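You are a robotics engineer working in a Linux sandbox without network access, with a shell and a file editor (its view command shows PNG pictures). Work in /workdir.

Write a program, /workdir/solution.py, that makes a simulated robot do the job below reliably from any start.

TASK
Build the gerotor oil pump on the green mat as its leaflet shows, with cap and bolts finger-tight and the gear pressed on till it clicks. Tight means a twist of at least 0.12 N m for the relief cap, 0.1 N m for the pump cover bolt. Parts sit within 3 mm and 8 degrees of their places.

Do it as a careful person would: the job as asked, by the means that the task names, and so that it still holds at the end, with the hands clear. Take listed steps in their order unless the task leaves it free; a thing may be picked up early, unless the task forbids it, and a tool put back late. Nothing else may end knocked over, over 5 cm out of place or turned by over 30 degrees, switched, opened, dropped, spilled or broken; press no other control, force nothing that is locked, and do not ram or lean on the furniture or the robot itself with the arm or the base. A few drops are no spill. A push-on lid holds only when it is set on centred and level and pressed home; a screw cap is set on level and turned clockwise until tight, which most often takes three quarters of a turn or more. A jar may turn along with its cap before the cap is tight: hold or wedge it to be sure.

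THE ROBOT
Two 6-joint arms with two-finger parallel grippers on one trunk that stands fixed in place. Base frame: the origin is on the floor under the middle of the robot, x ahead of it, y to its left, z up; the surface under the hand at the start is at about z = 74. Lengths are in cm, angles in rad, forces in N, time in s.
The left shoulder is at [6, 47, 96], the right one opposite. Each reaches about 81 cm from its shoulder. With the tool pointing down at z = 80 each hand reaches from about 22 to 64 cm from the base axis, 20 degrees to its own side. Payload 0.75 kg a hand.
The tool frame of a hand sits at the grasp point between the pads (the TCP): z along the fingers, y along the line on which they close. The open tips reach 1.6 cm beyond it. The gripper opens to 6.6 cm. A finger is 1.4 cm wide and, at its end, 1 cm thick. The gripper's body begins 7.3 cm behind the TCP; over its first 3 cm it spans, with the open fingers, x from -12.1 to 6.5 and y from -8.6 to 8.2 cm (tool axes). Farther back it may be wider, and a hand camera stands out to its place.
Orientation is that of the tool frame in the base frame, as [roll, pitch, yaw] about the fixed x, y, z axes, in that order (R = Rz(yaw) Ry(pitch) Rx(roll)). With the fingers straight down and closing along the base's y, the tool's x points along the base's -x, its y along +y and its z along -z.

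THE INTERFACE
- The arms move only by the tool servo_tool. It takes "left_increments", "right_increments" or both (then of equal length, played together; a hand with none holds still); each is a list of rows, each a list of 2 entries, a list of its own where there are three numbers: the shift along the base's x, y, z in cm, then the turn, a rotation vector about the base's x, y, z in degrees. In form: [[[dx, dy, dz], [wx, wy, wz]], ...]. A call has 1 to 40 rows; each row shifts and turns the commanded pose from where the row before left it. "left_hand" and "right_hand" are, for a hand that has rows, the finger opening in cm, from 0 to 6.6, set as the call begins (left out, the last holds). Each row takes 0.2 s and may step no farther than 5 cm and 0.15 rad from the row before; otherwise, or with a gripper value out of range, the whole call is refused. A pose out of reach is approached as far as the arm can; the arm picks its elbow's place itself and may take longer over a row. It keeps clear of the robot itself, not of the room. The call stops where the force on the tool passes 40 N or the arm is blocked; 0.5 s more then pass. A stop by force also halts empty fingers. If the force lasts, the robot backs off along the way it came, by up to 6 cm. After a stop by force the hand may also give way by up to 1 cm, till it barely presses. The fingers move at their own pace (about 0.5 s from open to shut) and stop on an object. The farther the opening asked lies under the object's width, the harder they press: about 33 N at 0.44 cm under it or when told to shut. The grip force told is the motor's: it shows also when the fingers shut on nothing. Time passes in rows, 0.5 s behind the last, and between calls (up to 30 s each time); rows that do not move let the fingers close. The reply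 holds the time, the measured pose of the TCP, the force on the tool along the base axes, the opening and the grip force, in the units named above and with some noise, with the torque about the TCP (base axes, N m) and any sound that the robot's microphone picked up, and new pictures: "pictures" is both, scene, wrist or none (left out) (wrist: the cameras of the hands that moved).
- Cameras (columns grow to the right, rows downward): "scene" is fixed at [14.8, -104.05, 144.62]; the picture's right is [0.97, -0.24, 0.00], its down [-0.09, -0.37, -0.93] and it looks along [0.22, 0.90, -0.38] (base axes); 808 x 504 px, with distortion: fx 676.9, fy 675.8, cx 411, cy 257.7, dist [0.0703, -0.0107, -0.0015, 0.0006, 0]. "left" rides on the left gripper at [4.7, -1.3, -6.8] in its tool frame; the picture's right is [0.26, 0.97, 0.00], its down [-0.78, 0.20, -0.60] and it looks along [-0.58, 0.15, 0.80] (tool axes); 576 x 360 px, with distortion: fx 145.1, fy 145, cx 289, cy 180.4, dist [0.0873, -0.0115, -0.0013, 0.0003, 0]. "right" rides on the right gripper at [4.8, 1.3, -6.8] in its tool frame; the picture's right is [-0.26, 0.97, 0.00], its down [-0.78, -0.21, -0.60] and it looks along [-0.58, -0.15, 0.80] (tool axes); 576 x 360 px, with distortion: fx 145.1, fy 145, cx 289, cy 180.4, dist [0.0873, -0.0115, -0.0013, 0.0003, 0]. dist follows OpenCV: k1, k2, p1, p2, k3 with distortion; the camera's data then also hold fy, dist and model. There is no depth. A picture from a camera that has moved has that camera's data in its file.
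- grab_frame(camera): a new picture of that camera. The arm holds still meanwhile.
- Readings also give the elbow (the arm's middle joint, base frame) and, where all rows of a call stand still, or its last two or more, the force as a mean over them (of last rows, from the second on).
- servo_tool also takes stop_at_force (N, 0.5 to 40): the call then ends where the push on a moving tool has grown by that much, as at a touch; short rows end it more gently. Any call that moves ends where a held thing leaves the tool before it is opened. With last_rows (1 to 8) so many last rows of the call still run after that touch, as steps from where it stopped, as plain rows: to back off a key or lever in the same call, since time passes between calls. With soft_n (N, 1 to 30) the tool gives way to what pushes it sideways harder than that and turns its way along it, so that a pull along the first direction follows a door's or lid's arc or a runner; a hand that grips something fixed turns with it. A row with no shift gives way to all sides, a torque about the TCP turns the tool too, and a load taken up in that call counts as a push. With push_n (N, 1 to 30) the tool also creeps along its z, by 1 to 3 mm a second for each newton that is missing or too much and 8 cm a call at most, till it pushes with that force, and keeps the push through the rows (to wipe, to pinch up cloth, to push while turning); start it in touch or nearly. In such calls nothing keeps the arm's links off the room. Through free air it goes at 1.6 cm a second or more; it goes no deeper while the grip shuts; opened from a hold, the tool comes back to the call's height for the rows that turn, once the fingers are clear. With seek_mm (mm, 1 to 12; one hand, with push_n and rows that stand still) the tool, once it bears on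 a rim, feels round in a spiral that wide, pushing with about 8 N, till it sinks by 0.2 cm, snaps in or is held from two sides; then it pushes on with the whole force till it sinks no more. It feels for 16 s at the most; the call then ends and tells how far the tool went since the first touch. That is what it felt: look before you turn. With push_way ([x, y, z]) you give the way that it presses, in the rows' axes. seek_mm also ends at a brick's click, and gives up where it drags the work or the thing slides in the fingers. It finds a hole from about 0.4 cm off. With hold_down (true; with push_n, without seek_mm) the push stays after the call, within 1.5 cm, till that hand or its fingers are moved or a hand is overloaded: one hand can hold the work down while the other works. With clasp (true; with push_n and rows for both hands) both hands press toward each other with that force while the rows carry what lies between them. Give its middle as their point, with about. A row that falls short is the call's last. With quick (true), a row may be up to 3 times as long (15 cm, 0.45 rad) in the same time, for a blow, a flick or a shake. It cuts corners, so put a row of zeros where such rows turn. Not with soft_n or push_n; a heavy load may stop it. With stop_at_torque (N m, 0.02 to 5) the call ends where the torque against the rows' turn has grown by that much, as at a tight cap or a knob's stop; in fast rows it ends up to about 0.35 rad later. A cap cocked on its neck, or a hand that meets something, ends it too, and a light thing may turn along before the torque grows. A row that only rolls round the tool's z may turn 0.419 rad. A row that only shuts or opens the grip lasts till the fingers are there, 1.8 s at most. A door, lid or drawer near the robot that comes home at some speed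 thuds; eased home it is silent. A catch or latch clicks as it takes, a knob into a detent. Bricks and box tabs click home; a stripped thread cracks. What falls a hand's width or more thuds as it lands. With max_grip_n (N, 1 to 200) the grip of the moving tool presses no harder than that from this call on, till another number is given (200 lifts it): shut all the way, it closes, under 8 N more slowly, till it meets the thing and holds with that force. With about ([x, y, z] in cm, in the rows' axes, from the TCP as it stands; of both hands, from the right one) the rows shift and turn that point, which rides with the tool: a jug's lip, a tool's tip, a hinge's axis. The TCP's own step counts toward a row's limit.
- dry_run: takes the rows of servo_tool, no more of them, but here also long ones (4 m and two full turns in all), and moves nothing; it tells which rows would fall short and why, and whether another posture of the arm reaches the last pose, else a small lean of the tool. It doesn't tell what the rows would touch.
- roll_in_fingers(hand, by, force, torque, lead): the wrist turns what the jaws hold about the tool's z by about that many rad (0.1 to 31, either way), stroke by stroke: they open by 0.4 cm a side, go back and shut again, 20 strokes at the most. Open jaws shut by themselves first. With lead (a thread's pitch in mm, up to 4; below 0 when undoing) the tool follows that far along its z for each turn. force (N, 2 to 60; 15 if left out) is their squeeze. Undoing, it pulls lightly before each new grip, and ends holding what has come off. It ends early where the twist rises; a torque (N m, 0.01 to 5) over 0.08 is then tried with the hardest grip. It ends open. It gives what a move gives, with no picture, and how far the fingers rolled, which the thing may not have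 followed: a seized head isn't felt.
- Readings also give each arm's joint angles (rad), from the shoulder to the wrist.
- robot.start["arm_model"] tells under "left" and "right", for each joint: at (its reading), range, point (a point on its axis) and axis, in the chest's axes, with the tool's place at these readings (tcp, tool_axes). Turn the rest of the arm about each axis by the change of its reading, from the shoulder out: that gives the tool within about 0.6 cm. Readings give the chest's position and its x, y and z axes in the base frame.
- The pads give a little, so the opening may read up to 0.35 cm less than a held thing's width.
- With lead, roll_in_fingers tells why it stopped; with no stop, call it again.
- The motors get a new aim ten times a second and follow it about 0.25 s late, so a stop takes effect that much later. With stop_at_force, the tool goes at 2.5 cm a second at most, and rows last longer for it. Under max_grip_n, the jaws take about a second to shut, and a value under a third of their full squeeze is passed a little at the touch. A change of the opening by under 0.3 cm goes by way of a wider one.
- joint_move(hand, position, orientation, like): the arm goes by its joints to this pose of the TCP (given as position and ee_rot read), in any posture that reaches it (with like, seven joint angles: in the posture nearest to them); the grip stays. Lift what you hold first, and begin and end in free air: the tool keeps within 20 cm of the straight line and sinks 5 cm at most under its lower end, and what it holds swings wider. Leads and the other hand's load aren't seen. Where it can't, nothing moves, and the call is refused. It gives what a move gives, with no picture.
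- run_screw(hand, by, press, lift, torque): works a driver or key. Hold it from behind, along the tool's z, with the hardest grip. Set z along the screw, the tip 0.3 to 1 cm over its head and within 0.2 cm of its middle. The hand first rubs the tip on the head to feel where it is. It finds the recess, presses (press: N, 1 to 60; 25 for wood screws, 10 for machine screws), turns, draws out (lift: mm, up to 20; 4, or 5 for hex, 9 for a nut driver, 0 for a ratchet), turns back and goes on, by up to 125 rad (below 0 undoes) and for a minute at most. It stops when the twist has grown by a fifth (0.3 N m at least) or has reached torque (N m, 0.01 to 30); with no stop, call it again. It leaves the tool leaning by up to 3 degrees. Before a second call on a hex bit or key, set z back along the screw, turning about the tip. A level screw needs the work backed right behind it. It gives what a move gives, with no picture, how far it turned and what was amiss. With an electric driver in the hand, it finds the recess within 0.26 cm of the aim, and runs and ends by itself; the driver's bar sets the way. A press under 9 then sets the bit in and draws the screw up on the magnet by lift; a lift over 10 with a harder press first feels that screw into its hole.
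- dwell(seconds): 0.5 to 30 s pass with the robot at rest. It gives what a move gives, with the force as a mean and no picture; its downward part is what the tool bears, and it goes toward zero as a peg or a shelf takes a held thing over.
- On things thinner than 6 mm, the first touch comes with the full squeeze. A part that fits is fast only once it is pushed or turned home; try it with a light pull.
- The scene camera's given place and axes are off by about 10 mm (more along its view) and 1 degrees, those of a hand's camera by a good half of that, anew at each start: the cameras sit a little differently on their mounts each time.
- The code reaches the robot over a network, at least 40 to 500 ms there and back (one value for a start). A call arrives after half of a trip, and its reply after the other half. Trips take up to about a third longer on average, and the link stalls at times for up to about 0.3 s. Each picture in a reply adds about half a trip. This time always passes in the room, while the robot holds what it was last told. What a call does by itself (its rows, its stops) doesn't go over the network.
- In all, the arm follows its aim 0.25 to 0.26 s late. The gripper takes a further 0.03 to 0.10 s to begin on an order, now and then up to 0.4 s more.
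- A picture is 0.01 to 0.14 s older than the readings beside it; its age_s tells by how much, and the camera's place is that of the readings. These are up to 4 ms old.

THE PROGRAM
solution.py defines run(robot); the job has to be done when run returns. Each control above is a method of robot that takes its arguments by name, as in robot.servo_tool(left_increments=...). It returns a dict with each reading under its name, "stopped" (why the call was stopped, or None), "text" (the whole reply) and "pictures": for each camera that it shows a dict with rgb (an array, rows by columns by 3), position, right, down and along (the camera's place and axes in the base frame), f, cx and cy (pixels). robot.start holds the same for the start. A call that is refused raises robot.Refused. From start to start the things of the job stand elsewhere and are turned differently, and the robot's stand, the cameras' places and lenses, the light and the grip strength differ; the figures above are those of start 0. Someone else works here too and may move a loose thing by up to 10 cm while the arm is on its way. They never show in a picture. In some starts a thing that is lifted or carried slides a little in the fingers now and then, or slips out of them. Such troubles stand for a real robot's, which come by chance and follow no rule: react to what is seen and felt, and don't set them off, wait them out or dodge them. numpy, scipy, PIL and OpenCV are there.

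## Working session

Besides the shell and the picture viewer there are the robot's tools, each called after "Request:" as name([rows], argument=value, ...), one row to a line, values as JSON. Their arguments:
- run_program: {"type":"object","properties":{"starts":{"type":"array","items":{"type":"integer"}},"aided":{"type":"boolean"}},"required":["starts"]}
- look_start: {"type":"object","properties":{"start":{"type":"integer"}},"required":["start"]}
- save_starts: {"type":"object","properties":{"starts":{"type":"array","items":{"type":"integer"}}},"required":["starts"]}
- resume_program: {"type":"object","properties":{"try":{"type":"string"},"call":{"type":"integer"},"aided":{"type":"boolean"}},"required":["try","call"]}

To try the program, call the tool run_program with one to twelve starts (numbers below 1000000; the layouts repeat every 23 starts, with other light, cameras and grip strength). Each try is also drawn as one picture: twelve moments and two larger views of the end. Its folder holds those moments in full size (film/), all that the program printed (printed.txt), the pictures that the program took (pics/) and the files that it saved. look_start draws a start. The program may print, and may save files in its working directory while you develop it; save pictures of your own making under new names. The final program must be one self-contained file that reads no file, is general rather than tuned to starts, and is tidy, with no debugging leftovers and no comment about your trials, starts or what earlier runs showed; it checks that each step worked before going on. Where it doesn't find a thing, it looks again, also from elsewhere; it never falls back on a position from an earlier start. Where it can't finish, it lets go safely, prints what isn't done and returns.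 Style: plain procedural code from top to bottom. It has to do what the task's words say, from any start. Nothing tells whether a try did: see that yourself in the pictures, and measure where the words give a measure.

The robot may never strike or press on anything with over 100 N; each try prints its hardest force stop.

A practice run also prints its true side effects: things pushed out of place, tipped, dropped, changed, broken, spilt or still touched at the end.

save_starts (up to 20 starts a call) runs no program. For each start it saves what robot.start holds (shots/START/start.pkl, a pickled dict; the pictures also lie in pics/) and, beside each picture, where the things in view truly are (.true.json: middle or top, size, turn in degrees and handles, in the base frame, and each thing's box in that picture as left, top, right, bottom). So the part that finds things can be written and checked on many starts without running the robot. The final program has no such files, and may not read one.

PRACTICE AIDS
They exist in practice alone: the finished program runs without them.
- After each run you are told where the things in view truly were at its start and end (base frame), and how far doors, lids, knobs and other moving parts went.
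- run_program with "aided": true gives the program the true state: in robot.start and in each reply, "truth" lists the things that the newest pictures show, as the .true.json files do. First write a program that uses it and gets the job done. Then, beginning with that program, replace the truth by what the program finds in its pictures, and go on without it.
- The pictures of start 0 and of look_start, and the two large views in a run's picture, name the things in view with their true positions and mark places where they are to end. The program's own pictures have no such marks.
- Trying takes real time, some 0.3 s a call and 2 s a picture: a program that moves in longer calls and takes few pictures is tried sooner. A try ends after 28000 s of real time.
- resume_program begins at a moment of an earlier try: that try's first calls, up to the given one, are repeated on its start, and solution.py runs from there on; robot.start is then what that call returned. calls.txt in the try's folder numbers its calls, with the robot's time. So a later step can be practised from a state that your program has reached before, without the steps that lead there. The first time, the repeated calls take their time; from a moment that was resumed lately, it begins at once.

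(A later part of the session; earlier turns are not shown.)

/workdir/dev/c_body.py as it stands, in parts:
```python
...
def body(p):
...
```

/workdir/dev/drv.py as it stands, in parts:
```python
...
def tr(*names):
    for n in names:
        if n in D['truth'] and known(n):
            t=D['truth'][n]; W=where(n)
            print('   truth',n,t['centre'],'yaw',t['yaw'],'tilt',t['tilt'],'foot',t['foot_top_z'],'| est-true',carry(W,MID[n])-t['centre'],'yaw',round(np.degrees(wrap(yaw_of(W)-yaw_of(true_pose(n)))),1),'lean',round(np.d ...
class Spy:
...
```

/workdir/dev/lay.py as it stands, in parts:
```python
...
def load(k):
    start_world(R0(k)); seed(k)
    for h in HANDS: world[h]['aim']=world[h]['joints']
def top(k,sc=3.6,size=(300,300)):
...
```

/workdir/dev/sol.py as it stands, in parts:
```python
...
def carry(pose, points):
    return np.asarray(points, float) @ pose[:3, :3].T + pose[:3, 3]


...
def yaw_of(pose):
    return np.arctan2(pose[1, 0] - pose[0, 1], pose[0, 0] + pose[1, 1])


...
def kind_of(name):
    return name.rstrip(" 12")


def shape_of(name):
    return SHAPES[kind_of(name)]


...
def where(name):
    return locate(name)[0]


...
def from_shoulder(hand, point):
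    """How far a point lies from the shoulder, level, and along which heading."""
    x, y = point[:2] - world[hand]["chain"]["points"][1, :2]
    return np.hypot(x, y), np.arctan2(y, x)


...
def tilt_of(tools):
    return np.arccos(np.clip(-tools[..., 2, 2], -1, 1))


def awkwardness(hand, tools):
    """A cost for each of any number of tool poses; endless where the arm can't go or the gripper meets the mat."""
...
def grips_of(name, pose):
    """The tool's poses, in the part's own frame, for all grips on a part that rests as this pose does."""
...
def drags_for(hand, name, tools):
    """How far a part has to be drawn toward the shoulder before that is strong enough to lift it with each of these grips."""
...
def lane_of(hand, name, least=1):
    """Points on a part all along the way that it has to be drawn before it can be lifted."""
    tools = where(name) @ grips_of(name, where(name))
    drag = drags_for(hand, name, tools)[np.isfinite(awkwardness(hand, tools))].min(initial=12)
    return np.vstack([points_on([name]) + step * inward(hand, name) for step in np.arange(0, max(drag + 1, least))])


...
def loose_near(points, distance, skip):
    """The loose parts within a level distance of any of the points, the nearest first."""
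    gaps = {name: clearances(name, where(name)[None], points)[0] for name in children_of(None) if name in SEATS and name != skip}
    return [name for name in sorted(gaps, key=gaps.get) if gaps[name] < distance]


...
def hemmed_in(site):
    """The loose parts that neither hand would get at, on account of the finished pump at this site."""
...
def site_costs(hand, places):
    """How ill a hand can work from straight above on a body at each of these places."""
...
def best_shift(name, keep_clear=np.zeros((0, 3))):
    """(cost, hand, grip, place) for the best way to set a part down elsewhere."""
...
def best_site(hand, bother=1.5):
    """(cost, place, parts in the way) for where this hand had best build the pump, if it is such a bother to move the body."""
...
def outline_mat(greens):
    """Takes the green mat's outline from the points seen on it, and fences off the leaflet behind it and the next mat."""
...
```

```bash
cd /workdir; sed -n 14,110p runs/024_start477/out.txt | grep -v "spot" | sed 's/ | est-true/ |/; s/foot //; s/truth //; s/  */ /g; s/\[ /[/g; s/ \]/]/g' | cut -c1-130 | head -70; cat dev/mock.py
```

```text
 pic 5 call 29 left body:0.81/346/0 cover:0.79/225/1 body:0.81/346/0 cover:0.78/225/1
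 body [65.6, -15.5, 76.0] yaw 127.0 tilt 0 [74.0, 78.1] | [-0.11 1.2 0.04] yaw 1.3 lean 0.0 
 cover [58.3, -0.9, 75.0] yaw -1.0 tilt 0 [74.0, 76.0] | [-0.42 1.05 0.01] yaw 0.6 lean 0.0 
 inner rotor [37.5, 5.1, 78.2] yaw -65.0 tilt 0 [74.9, 81.5] | [-0.59 0.82 0.01] yaw 1.2 lean 0.1 
# choose_arm @29
 main right
# inspect body @29
 pic 6 call 34 right cover:0.69/184/2
 body [65.6, -15.5, 76.0] yaw 127.0 tilt 0 [74.0, 78.1] | [-0.15 1.3 0.06] yaw 1.2 lean 0.0 
# pick right body [3. 2. 3.3]t33 @34
 pic 7 call 36 right body:0.69/537/2 cover:0.77/274/2 gear:0.67/121/1 outer rotor:0.66/127/1 plunger:0.68/41/2
 pic 8 call 38 right body:0.62/511/1 cover:0.80/187/0 gear:0.66/134/0 outer rotor:0.67/95/0 plunger:0.65/56/1
 lowered 0.71 miss [-0.29 0.] p 5.7
Trouble: the fingers met something on their way to the body @47
 at pick < shift < place_body
# back_off @47
# inspect body @51
 pic 9 call 54 right cover:0.67/176/1
 pic 10 call 57 right 
 body [65.6, -15.5, 76.0] yaw 127.0 tilt 0 [74.0, 78.1] | [-0.36 1.25 0.05] yaw 0.3 lean 0.0 
# inspect body @57
 pic 11 call 60 right cover:0.67/171/0
 body [65.6, -15.5, 76.0] yaw 127.0 tilt 0 [74.0, 78.1] | [-0.22 1.34 0.05] yaw 0.6 lean 0.0 
# pick right body [-2.8 1.9 3.3]t33 @60
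 pic 12 call 63 right body:0.69/542/0 cover:0.73/44/0
 pic 13 call 65 right body:0.62/535/0 cover:0.74/16/0
 lowered 0.53 miss [-0.13 -0.06] p 4.6
Trouble: the fingers met something on their way to the body @74
 at pick < shift < place_body
# back_off @74
# inspect body @78
 pic 14 call 81 right cover:0.70/169/1
 pic 15 call 84 right 
 body [65.7, -15.5, 76.0] yaw 128.0 tilt 0 [74.0, 78.1] | [-0.37 1.23 0.05] yaw 0.4 lean 0.0 
# inspect body @84
 pic 16 call 87 right cover:0.69/177/0
 body [65.7, -15.5, 76.0] yaw 128.0 tilt 0 [74.0, 78.1] | [-0.25 1.3 0.05] yaw 0.7 lean 0.0 
# pick right body [3. 2. 3.3]t33 @87
 pic 17 call 90 right body:0.67/558/0 cover:0.77/264/1 gear:0.65/157/0 outer rotor:0.68/148/0 plunger:0.66/55/0
 pic 18 call 92 right body:0.64/517/1 cover:0.78/212/0 gear:0.66/126/0 outer rotor:0.67/97/0 plunger:0.64/56/0
 lowered 0.67 miss [-0.19 -0.17] p 4.6
Trouble: the fingers met something on their way to the body @98
 at pick < shift < place_body
# back_off @98
# inspect body @102
 pic 19 call 105 right cover:0.69/167/0
 pic 20 call 108 right 
 body [65.7, -15.4, 76.0] yaw 127.0 tilt 0 [74.0, 78.1] | [-0.35 1.18 0.05] yaw 0.5 lean 0.0 
# inspect body @108
 pic 21 call 111 right cover:0.67/187/1
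 body [65.7, -15.4, 76.0] yaw 127.0 tilt 0 [74.0, 78.1] | [-0.25 1.23 0.05] yaw 0.6 lean 0.0 
# pick right body [-2.8 1.9 3.3]t33 @111
 pic 22 call 114 right body:0.69/500/0 cover:0.68/23/0
 pic 23 call 116 right body:0.61/524/0 cover:0.70/6/0
 lowered 0.62 miss [-0.22 -0.03] p 5.4
Trouble: the fingers met something on their way to the body @125
 at pick < shift < place_body
# back_off @125
# inspect body @129
 pic 24 call 132 right cover:0.67/186/1
 pic 25 call 135 right 
 body [65.7, -15.5, 76.0] yaw 128.0 tilt 0 [74.0, 78.1] | [-0.31 1.23 0.05] yaw 0.0 lean 0.0 
# inspect body @135
 pic 26 call 138 right cover:0.69/181/1
 body [65.7, -15.5, 76.0] yaw 128.0 tilt 0 [74.0, 78.1] | [-0.19 1.32 0.05] yaw 0.4 lean 0.0 
# pick right body [3.4 -1.2 3.2]t40 @138
 pic 27 call 141 right body:0.63/555/1 cover:0.83/13/0
 pic 28 call 143 right body:0.58/505/0 cover:0.62/78/0
 lowered 0.03 miss [0.17 -0.15] p 0.2
 pic 29 call 148 right body:0.51/439/0 cover:0.61/94/0
"""kinematic mock of the planner: no robot, no vision"""
from lay import *
import os
LOG=[]
def _move(hand,goal,opening=None,**k):
    j=sol.joints_for(hand,goal)
    if j is None: raise RuntimeError(f'{hand} unreachable {goal[:3,3]}')
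    a=world[hand]
    if opening is not None: a['opening']=opening
    pts=obstacles(M['skip']); r=min(room_round(forward(a['chain'],q+a['error'])[0],gripper_boxes(a['opening']),pts) for q in np.linspace(a['joints'],j,12))
    if r<.05: LOG.append(f'!room {r:.2f} {M["now"]} at {goal[:3,3].round()}')
    a['joints']=a['aim']=j
M={'skip':[],'now':''}
def _lower(hand,goal,point=TIP,force=4):
    world[hand]['joints']=sol.joints_for(hand,goal); return 0.
def _pause(hand,rows=1,opening=None,**k):
    if opening is not None: world[hand]['opening']=opening if opening else HOLDS[kind_of(M['now'])][1]-.1
    return {}
def _inspect(n):
    M['skip']=[]; M['now']=n
    v=view_of(top_of(n),12) or view_of(top_of(n),17)
    if not v: LOG.append('!no view '+n)
_pick=sol.pick
def pick(h,n,g):
    M['now']=n; M['skip']=[n,world['parent'][n]]; LOG.append(f"{n[:3]}{n[-1] if 'bolt' in n else ''}:{h[0]}{np.degrees(tilt_of(where(n)@g)):.0f}"+(f"[{drags_for(h,n,where(n)@g):.1f}/{free_run(h,n):.1f}]" if drags_for(h,n,where(n)@g)>0 else '')); _pick(h,n,g)
_put=sol.put
def put(h,n,p): LOG[-1]+='>'; _put(h,n,p); world['pose'][n]=frame((*M['R'].normal(0,.25,2),0))@world['pose'][n]@upright(0,0,0,M['R'].normal(0,.05))
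sol.pick=pick; sol.put=put
sol.move=_move; sol.lower=_lower; sol.pause=_pause; sol.inspect=_inspect
sol.settle=lambda h,g,*a,**k:None
sol.press=lambda *a,**k:None
sol.picture_by=lambda h:{'hand':h}
sol.measure=lambda *a:True
sol.check_hold=lambda *a:True
sol.prominence=lambda *a:1
def scatter(k):
    R=np.random.default_rng(k); u=R.random()
    rack=upright(30,8.9,74,-np.pi/4) if u<.07 else upright(50.8,12.1,74,-.75*np.pi) if u<.14 and k>=5000 else upright(R.choice([32.5,37.5,42.5]),.1+5*R.integers(6),74,-np.pi/2)
    for n in THINGS: world['pose'].pop(n,None)
    set_node('rack',None,rack,np.full(6,.01))
    for n,h in RACK_HOLES.items(): set_node(n,'rack',h,np.full(6,.01))
    for n,(a,b,c,d) in {'body':(13,32,9,28),'outer rotor':(-3,20,7,30),'cover':(-3,20,10,30),'gear':(-3,34,-4,31),'cap':(-3,35,-5,31.6),'plunger':(-3,35,-5,31.6)}.items():
        while 1:
            P=rack@upright(R.uniform(a,b),R.uniform(c,d),0,R.uniform(-3.2,3.2)); o=[x for x in standing() if x!='rack' and x not in RACK_HOLES]
            if clearances(n,P[None],points_on(['rack']))[0]>.8 and abs(carry(inverse(rack),P[:3,3])[1])>1.7 and (not o or clearances(n,P[None],points_on(o))[0]>2.7) and all(length(P[:2,3]-where(x)[:2,3])>5 for x in o) and min(from_shoulder(h,P[:3,3])[0] for h in HANDS)<72.5: break
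        set_node(n,None,P,np.full(6,.01))
    outline_mat(carry(where('rack'),[(x,y,0) for x in (-6.5,35.5) for y in (-6,33)]*2))
def build(k,prep=None):
    LOG.clear(); load(k%23); M['R']=np.random.default_rng(k)
    if k>=1000: scatter(k)
    if k>=23:
        for h in HANDS: world[h]['error']=M['R'].normal(0,1,6)*np.radians([1.5,1,1.5,4,2,3])*.7
    if prep: prep()
    t=time.time(); choose_arm(); LOG.append(world['main']); ims=[top(k%23,3.0,(230,255))]
    try:
        call_on(world['main']); sol.place_body(); ims.append(top(k%23,3.0,(230,255)))
        for n in SEATS:
            sol.fetch(n); M['skip']=['body']+children_of('body'); seat=sol.insert(n); LOG[-1]+='/%.1f'%postures(world['main'],where(world['main']))[1][3]; sol.let_go(world['main'],n,'body',seat)
    except RuntimeError as e: LOG.append('!! '+str(e))
    if '!' in ''.join(LOG) or not os.environ.get('Q'): print(k,' '.join(LOG),'%.0fs'%(time.time()-t)); return ims[0 if k>=1000 else -1]
if __name__=='__main__':
    ks=[k for a in sys.argv[1:] for k in (range(*map(int,a.split(':'))) if ':' in a else [int(a)])]
    ims=[build(k) for k in ks]; ims+=[ims[0]*0]*(-len(ims)%6)
    cv2.imwrite('../v/m%d.png'%ks[0],np.vstack([np.hstack(ims[i:i+6]) for i in range(0,len(ims),6)])[...,::-1])
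```

```bash
cd /workdir; export OMP_NUM_THREADS=1 OPENBLAS_NUM_THREADS=1; cat dev/lay.py; cat dev/drv.py | head -90; ls runs/024_start212 runs/024_start212/film
```

```text
from drv import *
import drv, json, glob, sol
def things(k):
    seen={}
    for f in sorted(glob.glob(f'/workdir/shots/{k}/pics/*.true.json')):
        d=json.load(open(f)); d=d if isinstance(d,list) else d.get('things',d)
        for t in d: seen[(t['name'],tuple(t['centre']))]=t
    return list(seen.values())
class R0:
    def __init__(s,k): s.start=pickle.load(open(f'/workdir/shots/{k}/start.pkl','rb'))
def load(k):
    start_world(R0(k)); seed(k)
    for h in HANDS: world[h]['aim']=world[h]['joints']
def top(k,sc=3.6,size=(300,300)):
    im=np.full((*size,3),255,np.uint8); px=lambda p:(int((42-p[1])*sc),int((92-p[0])*sc))
    for h,y in (('l',47),('r',-47)):
        for r in (53,72): cv2.circle(im,px((6,y)),int(r*sc),(200,200,255) if r==53 else (230,230,230),1)
    if known('rack'):
        Q=carry(where('rack'),[(-6,-7.5,0),(36,-7.5,0),(36,34.5,0),(-6,34.5,0)]); cv2.polylines(im,[np.array([px(p) for p in Q])],True,(0,160,0))
    for n in THINGS:
        if known(n):
            for p in carry(where(n),shape_of(n)['edges'][:,:3]): cv2.circle(im,px(p),0,{'cap':(255,0,0),'plunger':(200,150,0),'spring':(255,0,0),'gear':(0,0,255),'cover':(0,150,150),'outer rotor':(150,0,150)}.get(n,(0,0,0)),-1)
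    cv2.putText(im,str(k),(3,14),0,.5,(0,0,0)); return im
if __name__=='__main__':
    ims=[]
    for k in range(23):
        try: load(k)
        except Exception as e: print(k,e)
        ims.append(top(k,3.0,(230,255))); print(k,[n for n in THINGS if not known(n)],end='; ')
    ims.append(ims[0]*0); cv2.imwrite('../v/a.png',np.vstack([np.hstack(ims[i:i+6]) for i in range(0,24,6)])[...,::-1])
"""dev driver: wraps sol with logging"""
import sys,pickle,time,copy,traceback,importlib
import numpy as np, cv2
import sol
from sol import *
np.set_printoptions(suppress=True,precision=2,linewidth=220)
D={'n':0,'pics':[],'truth':{},'calls':0,'t0':time.time(),'quiet':False}
NAMES={'pump body':'body','outer rotor':'outer rotor','inner rotor with shaft':'inner rotor','pump cover':'cover','brass relief plunger':'plunger','red relief spring':'spring','relief cap':'cap','drive gear':'gear'}
MID={'body':(0,.97,2.05),'outer rotor':(0,0,.7),'inner rotor':(0,0,2.2),'cover':(0,0,1),'plunger':(0,0,.8),'spring':(0,0,1.2),'cap':(0,0,.95),'gear':(0,0,.9),'bolt 1':(0,0,-.2),'bolt 2':(0,0,-.2)}
def note_truth(r):
    for t in r.get('truth') or []:
        n=NAMES.get(t['name'])
        if t['name']=='pump cover bolt':
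            c=[b for b in('bolt 1','bolt 2') if known(b)]
            if len(c)==2: n=min(c,key=lambda b:length(where(b)[:3,3]-t['centre']))
        if n: D['truth'][n]=dict(t,call=D['calls'])
def true_pose(n,t=None):
    t=t or D['truth'][n]
    return upright(*t['centre'],np.radians(t['yaw']+(30 if n.startswith(('cap','bolt')) else 0)))@frame(-np.array(MID[n]))
def tr(*names):
    for n in names:
        if n in D['truth'] and known(n):
            t=D['truth'][n]; W=where(n)
            print('   truth',n,t['centre'],'yaw',t['yaw'],'tilt',t['tilt'],'foot',t['foot_top_z'],'| est-true',carry(W,MID[n])-t['centre'],'yaw',round(np.degrees(wrap(yaw_of(W)-yaw_of(true_pose(n)))),1),'lean',round(np.degrees(lean_of(W)),1),'(stale)' if t['call']<D['calls'] else '')
class Spy:
    def __init__(s,r): s.r=r; s.start=r.start; s.Refused=r.Refused
    def __getattr__(s,control):
        def f(**k):
            flush(); r=getattr(s.r,control)(**k); D['calls']+=1; D['last']=r; note_truth(r)
            D.setdefault('moves',[]).append((D['calls'],r.get('time'),{x:v for x,v in k.items() if 'incre' not in x},{h:(np.copy(world[h]['aim']),world[h]['joints'].copy(),world[h]['sag'].copy(),world[h]['band'].copy(),r.get(h+'_force'),r.get(h+'_gripper_width'),r.get(h+'_gripper_force')) for h in HANDS}))
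            if r.get('stopped'): print('   STOP',D['calls'],r['stopped'][:110])
            t=[l for l in r['text'].split('\n') if not l.startswith(('left_','right_','chest','time','stopped','stops so far','left joints allow','right joints allow')) and 'picture' not in l and 'truth' not in l[:8] and l.strip()]
            if t: print('   TEXT',D['calls'],' | '.join(t)[:160])
            return r
        return f
_match=sol.match
def match(view,name,farthest=45):
    f=_match(view,name,farthest); view.setdefault('log',[]).append(f"{name}:{f['score']:.2f}/{f['count']:.0f}/{f.get('strain',0):.0f}"); return f
sol.match=match
_hv=sol.hand_view
def hand_view(hand,picture):
    flush(); reply=D.get('last',{})
    v=_hv(hand,picture); D['view']=v; v['n']=D['n']; D['n']+=1; v['call']=D['calls']
    D['snap']=D.get('snap',[]); D['snap'].append({'hand':hand,'picture':picture,'world':snap(),'call':D['calls'],'truth':reply.get('truth')})
    return v
sol.hand_view=hand_view
def snap(): return {k:(x if k=='walls' else copy.deepcopy(x)) for k,x in world.items() if k!='robot'}
def flush():
    v=D.pop('view',None)
    if v is None: return
    print(f"  pic {v['n']} call {v['call']} {v['hand']}",' '.join(x for x in v.get('log',[])[-14:] if not x.endswith(':0.00/0/0') and (not D.get('only') or x.split(':')[0] in D['only'])))
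    D['snap'][-1]['after']=snap()
_tr=sol.take_readings
def take_readings(r):
    flush(); _tr(r)
sol.take_readings=take_readings
def dump_snaps():
    S=D.get('snap',[])
    for s in S:
        p=dict(s['picture']); p['rgb']=cv2.imencode('.png',np.asarray(p['rgb']))[1]; s['picture']=p
    for i in range(0,len(S),40): pickle.dump(S[i:i+40],open(f'snap{i//40:02d}.pkl','wb'))
def load_snaps(run):
    import glob,os
    d=glob.glob(f'/workdir/runs/*{run}')[-1]
    if os.path.exists(d+'/snap.pkl'): return pickle.load(open(d+'/snap.pkl','rb'))
    S=[s for f in sorted(glob.glob(d+'/snap*.pkl')) for s in pickle.load(open(f,'rb'))]
    for s in S: s['picture']['rgb']=cv2.imdecode(s['picture']['rgb'],1)
    return S
def begin(robot):
    sys.stdout=open('out.txt','w',buffering=1); D['t0']=time.time()
def end():
    flush(); dump_snaps(); pickle.dump(D.get('moves',[]),open('moves.pkl','wb')); print('calls',D['calls'],'pics',D['n'],'real',round(time.time()-D['t0']),'cpu',round(time.process_time()),'sim',D.get('last',{}).get('time'))
def truth_init(robot):
    T=robot.start['truth']; s=[1,1,.02,.002,.002,.1]
    for t in T:
        if t['name'] in NAMES: n=NAMES[t['name']]; set_node(n,None,true_pose(n,t),s)
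def seed(start):
    st=pickle.load(open(f'/workdir/shots/{start%23}/start.pkl','rb'))
    import json,glob
    seen={}
    for f in sorted(glob.glob(f'/workdir/shots/{start%23}/pics/*.true.json')):
        d=json.load(open(f)); d=d if isinstance(d,list) else d.get('things',d)
        for t in d: seen[(t['name'],tuple(t['centre']))]=t
    s=[.3,.3,.02,.002,.002,.05]
    for t in seen.values():
        if t['name'] in NAMES: n=NAMES[t['name']]; set_node(n,None,true_pose(n,t),s)
    i=where('inner rotor')[:3,3]
    for k,t in enumerate(sorted([t for t in seen.values() if t['name']=='pump cover bolt'],key=lambda t:length(i-t['centre']))): set_node(f'bolt {k+1}',None,true_pose('bolt 1',t),s)
    set_node('rack',None,upright(i[0],i[1],74,yaw_of(where('spring'))),s)
    for n,h in RACK_HOLES.items(): set_node(n,'rack',h,[.08,.08,.03,.003,.003,.05])
runs/024_start212:
calls.txt
film
film.png
moves.pkl
out.txt
pics
printed.txt
snap00.pkl
snap01.pkl
snap02.pkl
snap03.pkl
snap04.pkl
snap05.pkl
snap06.pkl
snap07.pkl
snap08.pkl
snap09.pkl
snap10.pkl
snap11.pkl
snap12.pkl
snap13.pkl
snap14.pkl
snap15.pkl
snap16.pkl
snap17.pkl
snap18.pkl
snap19.pkl
snap20.pkl
solution.py

runs/024_start212/film:
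00_0s.png
01_104s.png
02_209s.png
03_505s.png
04_857s.png
05_1172s.png
06_1775s.png
07_2305s.png
08_2835s.png
09_3484s.png
10_4065s.png
11_4809s.png
```

```bash
cd /workdir/dev; export OMP_NUM_THREADS=1 OPENBLAS_NUM_THREADS=1; cat > t_pb.py <<'EOF'
from lay import *
run=sys.argv[1]; ims=[]
for k in map(int,sys.argv[2].split(',')):
    S=pickle.load(open(f'/workdir/runs/{run}/snap{k//40:02d}.pkl','rb')); s=S[k%40]
    world.clear(); world.update(s.get('after',s['world']))
    print('pic',k,'call',s['call'],'body',where('body')[:2,3],np.degrees(yaw_of(where('body'))).round())
    for bother in (1.5,2.5):
        c,site,way=best_site(world['main'],bother); print('  best_site',bother,round(c,2),site[:2,3],np.degrees(yaw_of(site)).round(),way,'present',site_costs(world['main'],where('body')[None]), 'right',best_site('right',bother)[0].round(2))
    lane=lane_of(world['main'],'body'); print('  lane',loose_near(lane,1.3,'body'))
    p=best_shift('body'); print('  shift',round(p[0],2),p[1],p[3] is not None and (p[3][:2,3],site_costs(world['main'],p[3][None])), 'hemmed',hemmed_in(site),hemmed_in(where('body')))
    im=top(k,5.0,(380,425))
    for P,col in ((site,(0,200,0)),(p[3],(255,0,255))):
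        if P is not None:
            for q in carry(P,shape_of('body')['edges'][::3,:3]): cv2.circle(im,(int((42-q[1])*5),int((92-q[0])*5)),0,col,-1)
    ims.append(im)
cv2.imwrite('../v/a.png',np.hstack(ims)[...,::-1])
EOF
grep -n -A1 "^# inspect body" ../runs/024_start212/out.txt | grep pic | head -12 | cut -c1-60
```

```text
21-  pic 6 call 35 right cover:0.88/26/1 rack:0.47/132/0 plu
47-  pic 15 call 79 right cover:0.86/25/0 rack:0.48/136/0 ca
73-  pic 24 call 124 right cover:0.86/25/0 gear:0.70/221/1 r
95-  pic 32 call 159 right cover:0.79/155/0 outer rotor:0.64
121-  pic 41 call 200 left cover:0.70/282/2 plunger:0.73/20/
147-  pic 50 call 239 right cover:0.79/157/0 outer rotor:0.6
173-  pic 59 call 284 left gear:0.78/54/0 plunger:0.70/20/1
199-  pic 68 call 322 left cover:0.74/154/0 gear:0.81/56/0 p
225-  pic 77 call 358 left cover:0.75/153/1 plunger:0.75/20/
251-  pic 86 call 398 left cover:0.73/153/0 gear:0.75/69/0 p
280-  pic 95 call 440 left gear:0.77/70/0 cap:0.68/8/1 plung
306-  pic 104 call 482 left cover:0.77/154/0 gear:0.76/73/0 
```

```bash
cd /workdir/dev; export OMP_NUM_THREADS=1 OPENBLAS_NUM_THREADS=1; python3 t_pb.py 024_start212 6,24,32,59
```

```text
pic 6 call 35 body [ 48.56 -16.97] 105.0
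  best_site 1.5 3.52 [49.74 14.79] 60.0 ['outer rotor'] present [32.37] right 0.25
  best_site 2.5 4.52 [49.74 14.79] 60.0 ['outer rotor'] present [32.37] right 0.25
  lane ['gear']
  shift 31.34 right (array([47.81, -7.91]), array([29.45])) hemmed ['outer rotor'] []
pic 24 call 124 body [ 48.59 -16.96] 105.0
  best_site 1.5 2.02 [49.74 14.79] 60.0 [] present [32.37] right 0.26
  best_site 2.5 3.02 [49.74 14.79] 60.0 [] present [32.37] right 0.26
  lane []
  shift 31.33 right (array([47.81, -7.91]), array([29.45])) hemmed [] []
pic 32 call 159 body [47.83 -7.92] 30.0
  best_site 1.5 2.02 [49.74 14.79] 60.0 [] present [29.45] right 1.5
  best_site 2.5 3.02 [49.74 14.79] 60.0 [] present [29.45] right 2.5
  lane ['gear', 'cap']
  shift 31.45 right (array([47.81, -7.91]), array([29.45])) hemmed [] []
pic 59 call 284 body [47.76 -7.91] 30.0
  best_site 1.5 3.52 [49.74 14.79] 60.0 ['cover'] present [29.44] right 1.87
  best_site 2.5 4.52 [49.74 14.79] 60.0 ['cover'] present [29.44] right 2.87
  lane []
  shift 31.04 right (array([49.75, -4.12]), array([29.09])) hemmed ['cover'] []
```

View /workdir/v/a.png

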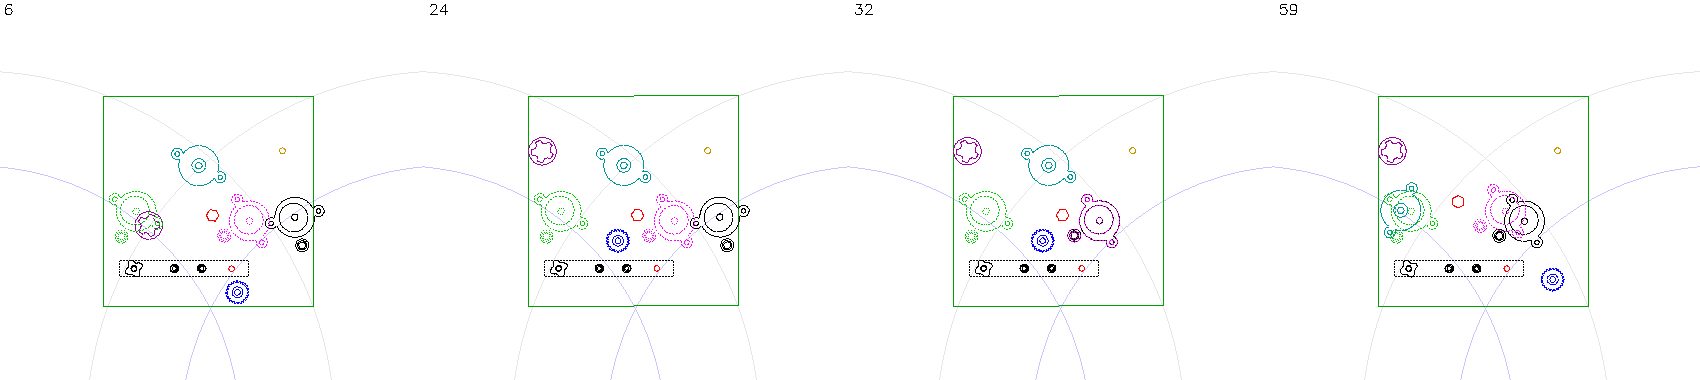

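```bash
cd /workdir/dev; export OMP_NUM_THREADS=1 OPENBLAS_NUM_THREADS=1; cat > t_arm.py <<'EOF'
from lay import *
for k in range(23):
    load(k); outline_mat(carry(where('rack'),[(x,y,0) for x in (-6.5,35.5) for y in (-6,33)]*2)) if 'mat' not in world else None
    out=[]
    for hand in HANDS:
        c=[best_site(hand)[0]]
        for name in SEATS:
            grips = grips_of(name, where(name))
            cost = (awkwardness(hand, where(name) @ grips) + HOLDS[kind_of(name)][3] * tilt_of(grips)).min()
            c.append(min(cost, 30 if name in RACK_HOLES else 3))
        g=where('body')@WALL_GRIPS; ok=np.isfinite(awkwardness(hand,g)); d=drags_for(hand,'body',g)[ok].min(initial=99)
        out.append(f"{hand[0]} {sum(c):5.1f} site {c[0]:4.1f} inner {c[2]:4.1f} spr {c[4]:4.1f} body@{from_shoulder(hand,where('body')[:3,3])[0]:.0f} drag {d:4.1f}")
    print(k,'rack',where('rack')[:2,3].round(),round(np.degrees(yaw_of(where('rack')))),' | '.join(out))
EOF
python3 t_arm.py; (python3 mock.py 0:12 > /tmp/m1.txt &  python3 mock.py 12:23 > /tmp/m2.txt; wait); cat /tmp/m1.txt /tmp/m2.txt | cut -c1-200
```

```text
0 rack [38. 15.] -90 l  16.0 site  3.6 inner  0.0 spr  1.0 body@70 drag  5.5 | r  18.0 site  2.2 inner  3.8 spr  0.0 body@62 drag -1.5
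1 rack [38.  5.] -90 l  48.9 site 30.6 inner  0.0 spr  3.7 body@78 drag 99.0 | r   8.6 site  1.5 inner  1.0 spr  0.0 body@60 drag -4.8
2 rack [32. 15.] -90 l  11.6 site  1.6 inner  0.0 spr  0.2 body@61 drag -2.1 | r  15.4 site  1.5 inner  3.1 spr  0.0 body@58 drag -5.2
3 rack [32. 10.] -90 l  15.4 site  3.6 inner  0.0 spr  1.7 body@70 drag  6.5 | r  12.3 site  1.5 inner  1.7 spr  0.0 body@62 drag -2.5
4 rack [38.  5.] -90 l  46.9 site 31.2 inner  0.0 spr  3.7 body@77 drag 99.0 | r  11.6 site  1.5 inner  1.0 spr  0.0 body@56 drag -6.8
5 rack [38. 15.] -90 l  13.7 site  3.6 inner  0.0 spr  1.0 body@76 drag 99.0 | r  16.2 site  0.1 inner  3.8 spr  0.0 body@51 drag -13.1
6 rack [32. 25.] -90 l   8.2 site  1.5 inner  0.0 spr  0.0 body@57 drag -7.9 | r  47.9 site  5.4 inner 30.0 spr  0.5 body@66 drag  1.6
7 rack [32. 25.] -90 l   4.9 site  3.0 inner  0.0 spr  0.0 body@65 drag  0.9 | r  52.1 site  5.4 inner 30.0 spr  0.5 body@68 drag  4.1
8 rack [32. 20.] -90 l   8.1 site  4.0 inner  0.0 spr  0.0 body@66 drag  1.7 | r  20.3 site  1.5 inner  4.8 spr  0.0 body@67 drag  3.0
9 rack [32.  0.] -90 l  51.4 site 29.6 inner  0.0 spr  5.0 body@88 drag 99.0 | r   8.0 site  1.7 inner  0.0 spr  0.0 body@59 drag -5.9
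10 rack [42. 10.] -90 l  49.8 site 30.6 inner  0.0 spr  3.0 body@89 drag 99.0 | r  12.7 site  4.5 inner  3.1 spr  0.0 body@66 drag  3.1
11 rack [38.  5.] -90 l  51.1 site 29.8 inner  0.0 spr  3.7 body@79 drag 99.0 | r   9.1 site  3.0 inner  1.0 spr  0.0 body@66 drag  2.5
12 rack [32.  0.] -90 l  53.4 site 30.8 inner  0.0 spr  5.0 body@75 drag 99.0 | r   8.5 site  0.6 inner  0.0 spr  0.0 body@50 drag -12.6
13 rack [32.  5.] -90 l  47.5 site 29.9 inner  0.0 spr  3.0 body@76 drag 99.0 | r   7.5 site  1.5 inner  0.3 spr  0.0 body@52 drag -10.3
14 rack [30.  9.] -45 l  10.4 site  2.1 inner  0.0 spr  2.3 body@59 drag -5.7 | r  47.2 site 30.6 inner  1.0 spr  0.1 body@71 drag  6.1
15 rack [30.  9.] -45 l  11.6 site  3.0 inner  0.0 spr  2.3 body@64 drag  0.7 | r  44.9 site 29.3 inner  1.0 spr  0.1 body@74 drag 99.0
16 rack [32. 15.] -90 l  15.3 site  3.0 inner  0.0 spr  0.2 body@65 drag  2.0 | r  11.7 site  1.5 inner  3.1 spr  0.0 body@58 drag -4.7
17 rack [38.  5.] -90 l  50.2 site 32.0 inner  0.0 spr  3.7 body@86 drag 99.0 | r  10.6 site  1.5 inner  1.0 spr  0.0 body@68 drag  3.8
18 rack [32. 20.] -90 l   7.9 site  1.9 inner  0.0 spr  0.0 body@61 drag -2.5 | r  21.8 site  2.0 inner  4.8 spr  0.0 body@60 drag -2.8
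19 rack [32. 15.] -90 l  12.2 site  3.0 inner  0.0 spr  0.2 body@69 drag  4.9 | r  15.8 site  1.5 inner  3.1 spr  0.0 body@57 drag -7.6
20 rack [32. 15.] -90 l   8.2 site  3.0 inner  0.0 spr  0.2 body@78 drag 99.0 | r  17.5 site  1.5 inner  3.1 spr  0.0 body@59 drag -5.5
21 rack [38. 15.] -90 l  14.4 site  5.1 inner  0.0 spr  1.0 body@68 drag  3.6 | r  19.3 site  2.2 inner  3.8 spr  0.0 body@68 drag  4.8
22 rack [38. 15.] -90 l  16.6 site  3.6 inner  0.0 spr  1.0 body@63 drag -0.1 | r  14.9 site  3.0 inner  3.8 spr  0.0 body@66 drag  1.3
0 left gea:l21> bod:l40[6.4/6.5]> out:r46[2.2/12.5]> out:l7/0.0 inn:l0/0.0 plu:r14> plu:l0/-0.0 spr:l7/-0.1 cap:r14> cap:l0/-0.0 cov:l21/0.2 bol1:l0/0.0 bol2:l0/-0.0 gea:l21/0.0 5s
1 right bod:r0[2.2/8.5]> out:r21[0.1/9.5]> out:r0/0.0 inn:r7/-0.1 plu:r0/0.0 spr:r0/0.0 cap:r0/0.0 cov:l46[1.3/12.5]> cov:r0/-0.0 bol1:r0/0.0 bol2:r0/-0.0 gea:r0/-0.0 3s
2 left bod:l14[1.5/1.5]> out:l0/0.0 inn:l0/0.0 plu:l21> plu:l0/0.0 spr:l0/0.0 cap:l7/0.0 cov:l21/0.4 bol1:l0/-0.0 bol2:l0/0.0 gea:r7> gea:l0/-0.0 3s
3 right bod:r0[4.4/12.5]> out:l7> out:r0/-0.0 inn:r14/-0.0 plu:l14> plu:r0/-0.0 spr:r0/-0.0 cap:r0/-0.0 cov:l27> cov:r7/0.1 bol1:r0/0.0 bol2:r0/-0.0 gea:r0/0.0 4s
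4 right bod:r0> out:r14[0.3/2.5]> out:r0/-0.0 inn:r7/0.0 plu:r0/-0.0 spr:r0/-0.0 cap:r21> cap:r0/-0.0 cov:l27> cov:r0/0.0 bol1:r0/-0.0 bol2:r0/0.0 gea:r0/-0.0 3s
5 left out:l14> gea:l7> bod:r0> cap:l21> gea:r14> bod:r40> out:l14> out:l0/0.0 inn:l0/-0.0 plu:r21> plu:l0/-0.0 spr:l7/-0.1 cap:l7/-0.1 cov:l33/0.8 bol1:l0/0.0 bol2:l0/-0.0 gea:r7> gea:l7/-0.0 6s
6 left bod:l0> out:l0/-0.0 inn:l0/0.0 plu:l0/0.0 spr:l0/0.0 cap:r0> cap:l0/0.0 cov:l0/-0.0 bol1:l0/0.0 bol2:l0/-0.0 gea:r0> gea:l0/-0.0 3s
7 left out:l0> bod:l21[5.2/6.5]> out:l0/0.0 inn:l0/0.0 plu:l0/-0.0 spr:l0/-0.0 cap:l0/-0.0 cov:l0/-0.0 bol1:l0/0.0 bol2:l0/-0.0 gea:l14/-0.1 2s
8 left cov:l14> bod:l27[4.8/4.5]> out:l0/0.0 inn:l0/0.0 plu:r0> plu:l0/0.0 spr:l0/0.0 cap:l0/0.0 cov:l14/0.2 bol1:l0/0.0 bol2:l0/-0.0 gea:l0/-0.0 3s
9 right bod:r0[1.4/10.5]> cap:r27> out:r46[1.5/12.5]> out:r0/-0.0 inn:r0/0.0 plu:r0/0.0 spr:r0/0.0 cap:r0/0.0 cov:r0/-0.0 bol1:r0/0.0 bol2:r0/-0.0 gea:r0/-0.0 3s
10 right gea:r14> cap:r0> bod:r27[6.5/5.5]> out:r0/-0.0 inn:r33/0.5 plu:r0/-0.0 spr:r0/-0.0 cap:r0/-0.0 cov:l21> cov:r40[0.9/0.5]> cov:r0/0.0 bol1:r7/-0.2 bol2:r0/0.0 gea:r14/-0.0 5s
11 right gea:r0> bod:r21[6.3/9.0]> out:r7/-0.0 inn:r7/0.0 plu:r0/0.0 spr:r0/0.0 cap:r0/0.0 cov:l33[1.3/12.5]> cov:r7/-0.0 bol1:r0/0.0 bol2:r0/-0.0 gea:r0/0.0 3s
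12 right out:r0/0.0 inn:r0/0.0 plu:r27> plu:r0/-0.0 spr:r0/-0.0 cap:r0/0.0 cov:r33> cov:r0/-0.0 bol1:r0/-0.0 bol2:r0/0.0 gea:r14/0.0 3s
13 right bod:r0> out:r21> out:r0/0.0 inn:r0/-0.0 plu:r0/-0.0 spr:r0/-0.0 cap:r0/0.0 cov:r21> cov:r0/0.0 bol1:r0/-0.0 bol2:r0/0.0 gea:r0/-0.0 3s
14 left bod:l0[1.5/8.5]> out:l0/-0.0 inn:l0/0.0 plu:l14/-0.0 spr:r7> spr:l0/-0.0 cap:r27> cap:l0/-0.0 cov:l0/0.0 bol1:l0/0.0 bol2:l0/-0.0 gea:l21/-0.1 4s
15 left out:l0> bod:l27[2.8/6.5]> out:l0/0.0 inn:l0/0.0 plu:r21> plu:l0/0.0 spr:l21> spr:l0/0.0 cap:l21> cap:l0/0.0 cov:l0/0.0 bol1:l0/-0.0 bol2:l0/0.0 gea:l14/0.1 4s
16 right cap:r0> bod:r0[0.6/12.5]> out:l0> out:r0/-0.0 inn:r27[0.2/0.0]/0.5 plu:r0/-0.0 spr:r0/-0.0 cap:r0/-0.0 cov:l40[0.9/12.5]> cov:r7/0.1 bol1:r7/0.1 bol2:r0/-0.0 gea:r0/0.0 4s
17 right bod:r33[6.0/12.5]> out:l46> out:r0/-0.0 inn:r7/-0.1 plu:r7/-0.1 spr:r0/-0.0 cap:r0/0.0 cov:r40[0.2/2.0]> cov:r7/0.2 bol1:r0/-0.0 bol2:r0/0.0 gea:r7/0.0 3s
18 left bod:l0[2.8/4.0]> out:l0/0.0 inn:l0/-0.0 plu:l14> plu:l0/0.0 spr:l0/0.0 cap:r0> cap:l0/0.0 cov:l27/-0.6 bol1:l0/0.0 bol2:l0/-0.0 gea:l0/0.0 4s
19 left out:l0> bod:r27> out:l0/-0.0 inn:l0/-0.0 plu:r0> plu:l0/0.0 spr:l0/0.0 cap:l0/0.0 cov:l27/0.1 bol1:l0/0.0 bol2:l0/-0.0 gea:r40[0.4/12.5]> gea:l0/-0.0 4s
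20 left out:l0> bod:r27> out:l0/0.0 inn:l0/-0.0 plu:l14> plu:l0/0.0 spr:l0/0.0 cap:l0/0.0 cov:l27> cov:l0/-0.0 bol1:l0/0.0 bol2:l0/0.0 gea:l0/0.0 4s
21 left out:l21> plu:l0> bod:l33[5.8/5.5]> out:l21/-0.1 inn:l0/0.0 plu:l0/0.0 spr:l7/0.1 cap:r14> cap:l0/0.0 cov:l21/0.4 bol1:l0/0.0 bol2:l0/-0.0 gea:r21> gea:l7/-0.0 5s
22 right gea:r7> bod:r40[2.4/2.0]> bod:r0> out:l7> out:r7/-0.0 inn:r40/0.8 plu:r0/-0.0 spr:r0/-0.0 cap:r0/-0.0 cov:l46> cov:r14/0.2 bol1:r14/0.0 bol2:r0/0.0 gea:r0/0.0 4s
```

```bash
cd /workdir; cat > dev/st_ins.py <<'EOF'
import re,glob,sys,collections
R=collections.defaultdict(list)
for d in sorted(sum((glob.glob(f'/workdir/runs/{r}_start*') for r in sys.argv[1:]),[])):
    cur=None
    for l in open(d+'/out.txt'):
        if l.startswith('# insert'): cur=l.split(' @')[0][9:].strip(); seq=[]; R[cur.rstrip(' 12')].append((d.split('start')[1],seq))
        elif l.startswith('#') or l.startswith('Trouble'):
            if cur and l.startswith('Trouble'): seq.append('X')
            cur=None
        elif cur and 'lowered' in l:
            m=re.search(r'lowered (\S+) miss \[\s*(\S+)\s+(\S+?)\s*\] p (\S+)',l); seq.append(f"{float(m[1]):.2f}/{float(m[4]):.0f}".replace('0.','.'))
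for n,v in R.items():
    easy=[s for _,s in v if len(s)==1 and s[0]!='X' and float(s[0].split('/')[0])<=.125]
    print('==',n,len(v),'easy',len(easy)); print('   ',' | '.join(k+': '+' '.join(s) for k,s in v if s not in easy))
EOF
python3 dev/st_ins.py 022 023 024
```

```text
== outer rotor 31 easy 24
    52: .41/4 -.01/1 | 141: .26/4 .18/4 | 288: .46/5 .46/6 .49/5 .49/5 .50/4 X | 451: .15/4 | 526: .38/4 .39/5 .38/4 .41/5 .44/5 X | 526: .29/5 .29/5 .34/5 .36/5 .32/6 X | 526: .42/6 .44/5 .48/4 .49/5 .49/4 X
== inner rotor 28 easy 27
    269: X
== plunger 27 easy 20
    141: .28/4 | 157: .46/6 .01/1 | 171: .54/5 .06/1 | 376: .37/4 .31/4 .38/5 .38/5 .36/5 X | 376: .39/5 .04/1 | 400: .36/4 -.06/0 | 451: .59/4 -.22/-0
== spring 26 easy 22
    122: 1.10/6 .06/0 | 300: .88/5 .04/0 | 324: .46/5 | 400: .94/6 .00/-0
== cap 34 easy 18
    107: .27/4 | 212: .35/4 | 228: .32/4 | 52: .25/5 | 157: .32/5 | 300: .32/4 | 324: 1.29/6 1.30/6 1.20/5 1.29/6 1.19/5 X | 324: 1.24/5 1.27/6 1.19/6 1.26/5 .97/4 X | 324: 1.28/6 1.32/5 1.33/7 1.33/6 1.30/6 X | 324: 1.08/7 1.30/4 1.15/6 1.16/6 1.15/4 X | 324: 1.28/6 1.31/6 1.24/5 1.32/6 1.28/6 X | 324: 1.29/6 1.21/5 1.15/4 1.33/7 1.35/7 X | 324: 1.28/6 1.23/5 1.08/5 1.24/6 1.18/6 X | 324: 1.24/5 1.15/4 1.23/5 1.22/6 1.21/6 X | 324: 1.21/6 1.07/5 .97/5 1.19/7 .16/4 | 477: .26/4
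== cover 24 easy 9
    107: 2.05/5 .14/4 | 141: 2.03/5 .17/4 | 157: .16/4 | 171: .13/4 | 252: .17/5 | 157: .15/2 | 171: .16/5 | 269: .20/4 | 288: .16/4 | 300: .18/4 | 324: 2.03/5 .09/4 | 400: .24/4 | 425: .14/4 | 501: .16/5 | 526: .14/5
== bolt 45 easy 38
    157: .50/6 .66/7 .09/0 | 252: .78/4 .09/0 | 288: .19/5 | 501: 1.11/5 1.22/5 1.26/8 1.35/7 1.29/6 X | 501: 1.20/5 1.19/4 1.16/5 1.19/6 1.12/6 X | 501: 1.17/8 1.20/5 1.26/5 1.25/5 1.06/7 X | 526: .30/4
== gear 18 easy 17
    122: 1.77/7 .11/2
```

```bash
cd /workdir; F() { sed 's/ | est-true/ |/; s/foot //; s/truth //; s/  */ /g; s/\[ /[/g; s/ \]/]/g' | cut -c1-${1:-130}; }; awk '/# fit bolt 1/{f=1} f' runs/024_start501/out.txt | head -42 | F 150;  echo ======; awk '/# fit outer/{f=1} f' runs/024_start526/out.txt | grep -v spot | head -44 | F 150
```

```text
# fit bolt 1 @494
# pick left bolt 1 [0.2 0. 2.3]t0 @494
 pic 103 call 498 left body:0.51/408/8 cover:0.64/197/2 inner rotor:0.57/50/0 bolt 1:0.58/45/0 rack:0.74/126/2 gear:0.36/30/0 cap:0.57/40/7
 pic 104 call 500 left body:0.59/202/1 bolt 1:0.56/60/1 inner rotor:0.48/11/0 rack:0.75/138/1 cover:0.62/126/0
 lowered -0.01 miss [0.06 0.04] p 0.9
 pic 105 call 506 left bolt 1:0.52/54/0 body:0.58/121/1 rack:0.76/141/0 cover:0.57/85/0
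 pic 106 call 508 left body:0.58/131/0 bolt 1:0.54/30/0 rack:0.90/75/0 cover:0.58/90/0
 pic 107 call 512 left 
 in hand bolt 1 [0.06 -0. 2.21] axis [0.22 -0. -0.98] w 1.19
 bolt 1 [32.3, 12.0, 79.1] yaw -90.0 tilt 3 [77.8, 80.5] | [0.27 -0.14 0.06] yaw -0.6 lean 13.0 
 in hand bolt 1 [0.06 -0. 2.21] axis [0.22 -0. -0.98] w 1.19
 bolt 1 [32.3, 12.0, 79.1] yaw -90.0 tilt 3 [77.8, 80.5] | [0.27 -0.14 0.06] yaw -0.6 lean 13.0 
# insert bolt 1 @512
 pic 108 call 515 left 
 in hand bolt 1 [0.13 -0.01 1.95] axis [0.21 -0. -0.98] w 1.19
 bolt 1 [39.9, 24.5, 80.7] yaw 49.0 tilt 12 [79.2, 82.2] | [0.35 0.18 0.24] yaw 0.1 lean 0.5 
 pic 109 call 518 left body:0.64/281/1 cover:0.65/127/0 inner rotor:0.56/50/0 bolt 1:0.53/33/0 cap:0.68/84/0 gear:0.74/105/1 rack:0.83/66/0
 lowered 1.11 miss [-0.08 -0.03] p 4.6
 pic 110 call 521 left 
 in hand bolt 1 [0.16 -0.01 1.86] axis [0.2 -0. -0.98] w 1.19
 bolt 1 [39.8, 24.6, 79.2] yaw 50.0 tilt 11 [77.8, 80.7] | [0.35 0.11 0.4] yaw -1.3 lean 0.3 
 pic 111 call 526 left body:0.67/293/0 cover:0.67/138/0 inner rotor:0.57/45/0 bolt 1:0.62/29/0 cap:0.69/92/0 gear:0.75/109/0 rack:0.84/62/2
 lowered 1.22 miss [-0.22 0.1] p 5.0
 pic 112 call 530 left 
 in hand bolt 1 [0.19 -0.02 1.8] axis [0.2 -0.01 -0.98] w 1.19
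 bolt 1 [40.0, 24.6, 79.4] yaw 50.0 tilt 11 [77.9, 80.9] | [0.37 0.13 0.4] yaw -0.9 lean 0.1 
 pic 113 call 536 left body:0.68/303/0 cover:0.69/142/0 inner rotor:0.57/47/0 bolt 1:0.73/30/0 cap:0.70/105/0 gear:0.76/111/0 rack:0.83/62/1
 lowered 1.26 miss [-0.11 0.08] p 8.4
 pic 114 call 541 left 
 in hand bolt 1 [0.21 -0.02 1.75] axis [0.2 -0.01 -0.98] w 1.18
 bolt 1 [40.1, 24.7, 79.3] yaw 50.0 tilt 11 [77.8, 80.8] | [0.36 0.1 0.47] yaw -1.0 lean 0.2 
 pic 115 call 544 left body:0.65/290/0 cover:0.68/137/0 inner rotor:0.55/50/0 bolt 1:0.66/30/0 cap:0.71/88/0 gear:0.76/106/0 rack:0.85/68/1
 lowered 1.35 miss [-0.02 0.07] p 6.7
 pic 116 call 548 left 
 in hand bolt 1 [0.19 -0.03 1.77] axis [0.2 -0.02 -0.98] w 1.18
 bolt 1 [39.7, 24.3, 79.4] yaw 51.0 tilt 11 [77.9, 80.9] | [0.37 0.11 0.43] yaw -1.7 lean 0.4 
 pic 117 call 550 left body:0.65/283/0 cover:0.65/140/0 inner rotor:0.52/46/0 bolt 1:0.71/29/0 cap:0.70/87/0 gear:0.75/125/0 rack:0.85/71/1
 lowered 1.29 miss [-0.24 0.11] p 6.4
 pic 118 call 555 left 
 in hand bolt 1 [0.16 -0.03 1.95] axis [0.21 -0.02 -0.98] w 1.18
 bolt 1 [40.2, 24.4, 79.1] yaw 51.0 tilt 10 [77.6, 80.6] | [0.33 0.1 0.51] yaw -1.4 lean 0.0 
Trouble: the bolt 1 did not go in @555
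======
# fit outer rotor @116
# inspect outer rotor @116
 pic 24 call 119 right body:0.68/313/0 cover:0.74/83/0 rack:0.60/192/3 cap:0.67/45/0 inner rotor:0.66/25/1 bolt 1:0.59/74/1 plunger:0.70/9/0
 outer rotor [40.1, 3.0, 74.7] yaw 30.0 tilt 0 [74.0, 75.4] | [-0.03 -0.97 -0.01] yaw -0.7 lean 0.0 
# pick left outer rotor [0. -0.2 2.4]t0 @119
 pic 25 call 124 left body:0.61/460/1 outer rotor:0.69/208/0 bolt 2:0.57/63/0 rack:0.61/252/1 cap:0.66/67/1 cover:0.77/74/0 spring:0.61/41/0
 pic 26 call 126 left body:0.52/417/0 outer rotor:0.64/225/0 bolt 2:0.53/81/1 rack:0.60/254/1 cap:0.59/48/0 spring:0.54/43/0 cover:0.82/28/0
 lowered -0.30 miss [0.07 -0.11] p 0.0
 pic 27 call 134 left body:0.50/331/0 outer rotor:0.59/236/0 bolt 2:0.57/86/1 rack:0.60/212/0 cap:0.65/25/0 cover:0.20/74/0 spring:0.50/31/0
 pic 28 call 136 left body:0.51/336/0 outer rotor:0.60/227/1 bolt 2:0.57/86/1 rack:0.60/218/0 cover:0.26/108/0 cap:0.61/33/0 spring:0.50/31/0
 pic 29 call 139 left 
 in hand outer rotor [0.09 0.01 2.06] axis [0.01 -0. -1.] w 5.48
 outer rotor [40.1, 2.9, 78.6] yaw 30.0 tilt 1 [77.9, 79.3] | [0.02 -1. 0.04] yaw -1.0 lean 0.5 
 in hand outer rotor [0.09 0.01 2.06] axis [0.01 -0. -1.] w 5.48
 outer rotor [40.1, 2.9, 78.6] yaw 30.0 tilt 1 [77.9, 79.3] | [0.02 -1. 0.04] yaw -1.0 lean 0.5 
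# insert outer rotor @139
 pic 30 call 143 left 
 in hand outer rotor [0.11 0.01 2.04] axis [0.01 -0. -1.] w 5.48
 outer rotor [44.3, 15.2, 79.7] yaw 60.0 tilt 1 [79.0, 80.4] | [0.38 -1.08 0.08] yaw -0.6 lean 0.6 
 pic 31 call 148 left body:0.62/355/0 outer rotor:0.65/229/0 cover:0.79/175/0 cap:0.76/49/0
 lowered 0.38 miss [-0.11 0.08] p 4.0
 pic 32 call 153 left 
 in hand outer rotor [0.13 0. 1.98] axis [0.02 0. -1.] w 5.48
 outer rotor [44.3, 15.4, 77.9] yaw 61.0 tilt 3 [77.1, 78.8] | [0.22 -1.08 0.1] yaw -1.4 lean 0.5 
 pic 33 call 159 left body:0.60/373/0 outer rotor:0.64/225/0 cover:0.76/181/0 cap:0.73/52/0
 pic 34 call 165 left body:0.63/363/0 outer rotor:0.63/225/0 cover:0.77/181/0 cap:0.73/51/0
 lowered 0.39 miss [-0.06 0.] p 5.4
 pic 35 call 171 left 
 in hand outer rotor [0.12 0. 1.98] axis [0.03 0. -1.] w 5.48
 outer rotor [44.4, 15.2, 77.9] yaw 60.0 tilt 2 [77.2, 78.7] | [0.22 -1.07 0.11] yaw -0.5 lean 0.2 
 pic 36 call 177 left body:0.65/358/0 outer rotor:0.61/224/0 cover:0.78/178/0 cap:0.73/50/0
 pic 37 call 180 left body:0.63/383/1 outer rotor:0.59/225/0 cover:0.77/183/0 cap:0.74/53/0
 lowered 0.38 miss [-0.05 0.04] p 4.2
 pic 38 call 185 left 
 in hand outer rotor [0.12 0.01 1.98] axis [0.03 0. -1.] w 5.48
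 outer rotor [44.4, 15.1, 77.7] yaw 60.0 tilt 1 [77.0, 78.5] | [0.25 -1.08 0.12] yaw -0.7 lean 0.1 
 pic 39 call 191 left body:0.61/354/0 outer rotor:0.65/225/0 cover:0.77/185/0 cap:0.72/54/0
 lowered 0.41 miss [0.02 0.06] p 5.0
 pic 40 call 196 left 
 in hand outer rotor [0.12 0. 1.98] axis [0.03 0. -1.] w 5.48
 outer rotor [44.6, 15.2, 77.9] yaw 61.0 tilt 1 [77.1, 78.6] | [0.18 -1.03 0.07] yaw -1.2 lean 0.1 
 pic 41 call 201 left body:0.62/367/0 outer rotor:0.60/225/0 cover:0.77/188/0 cap:0.76/52/0
 lowered 0.44 miss [-0.04 -0.] p 4.6
 pic 42 call 206 left 
```

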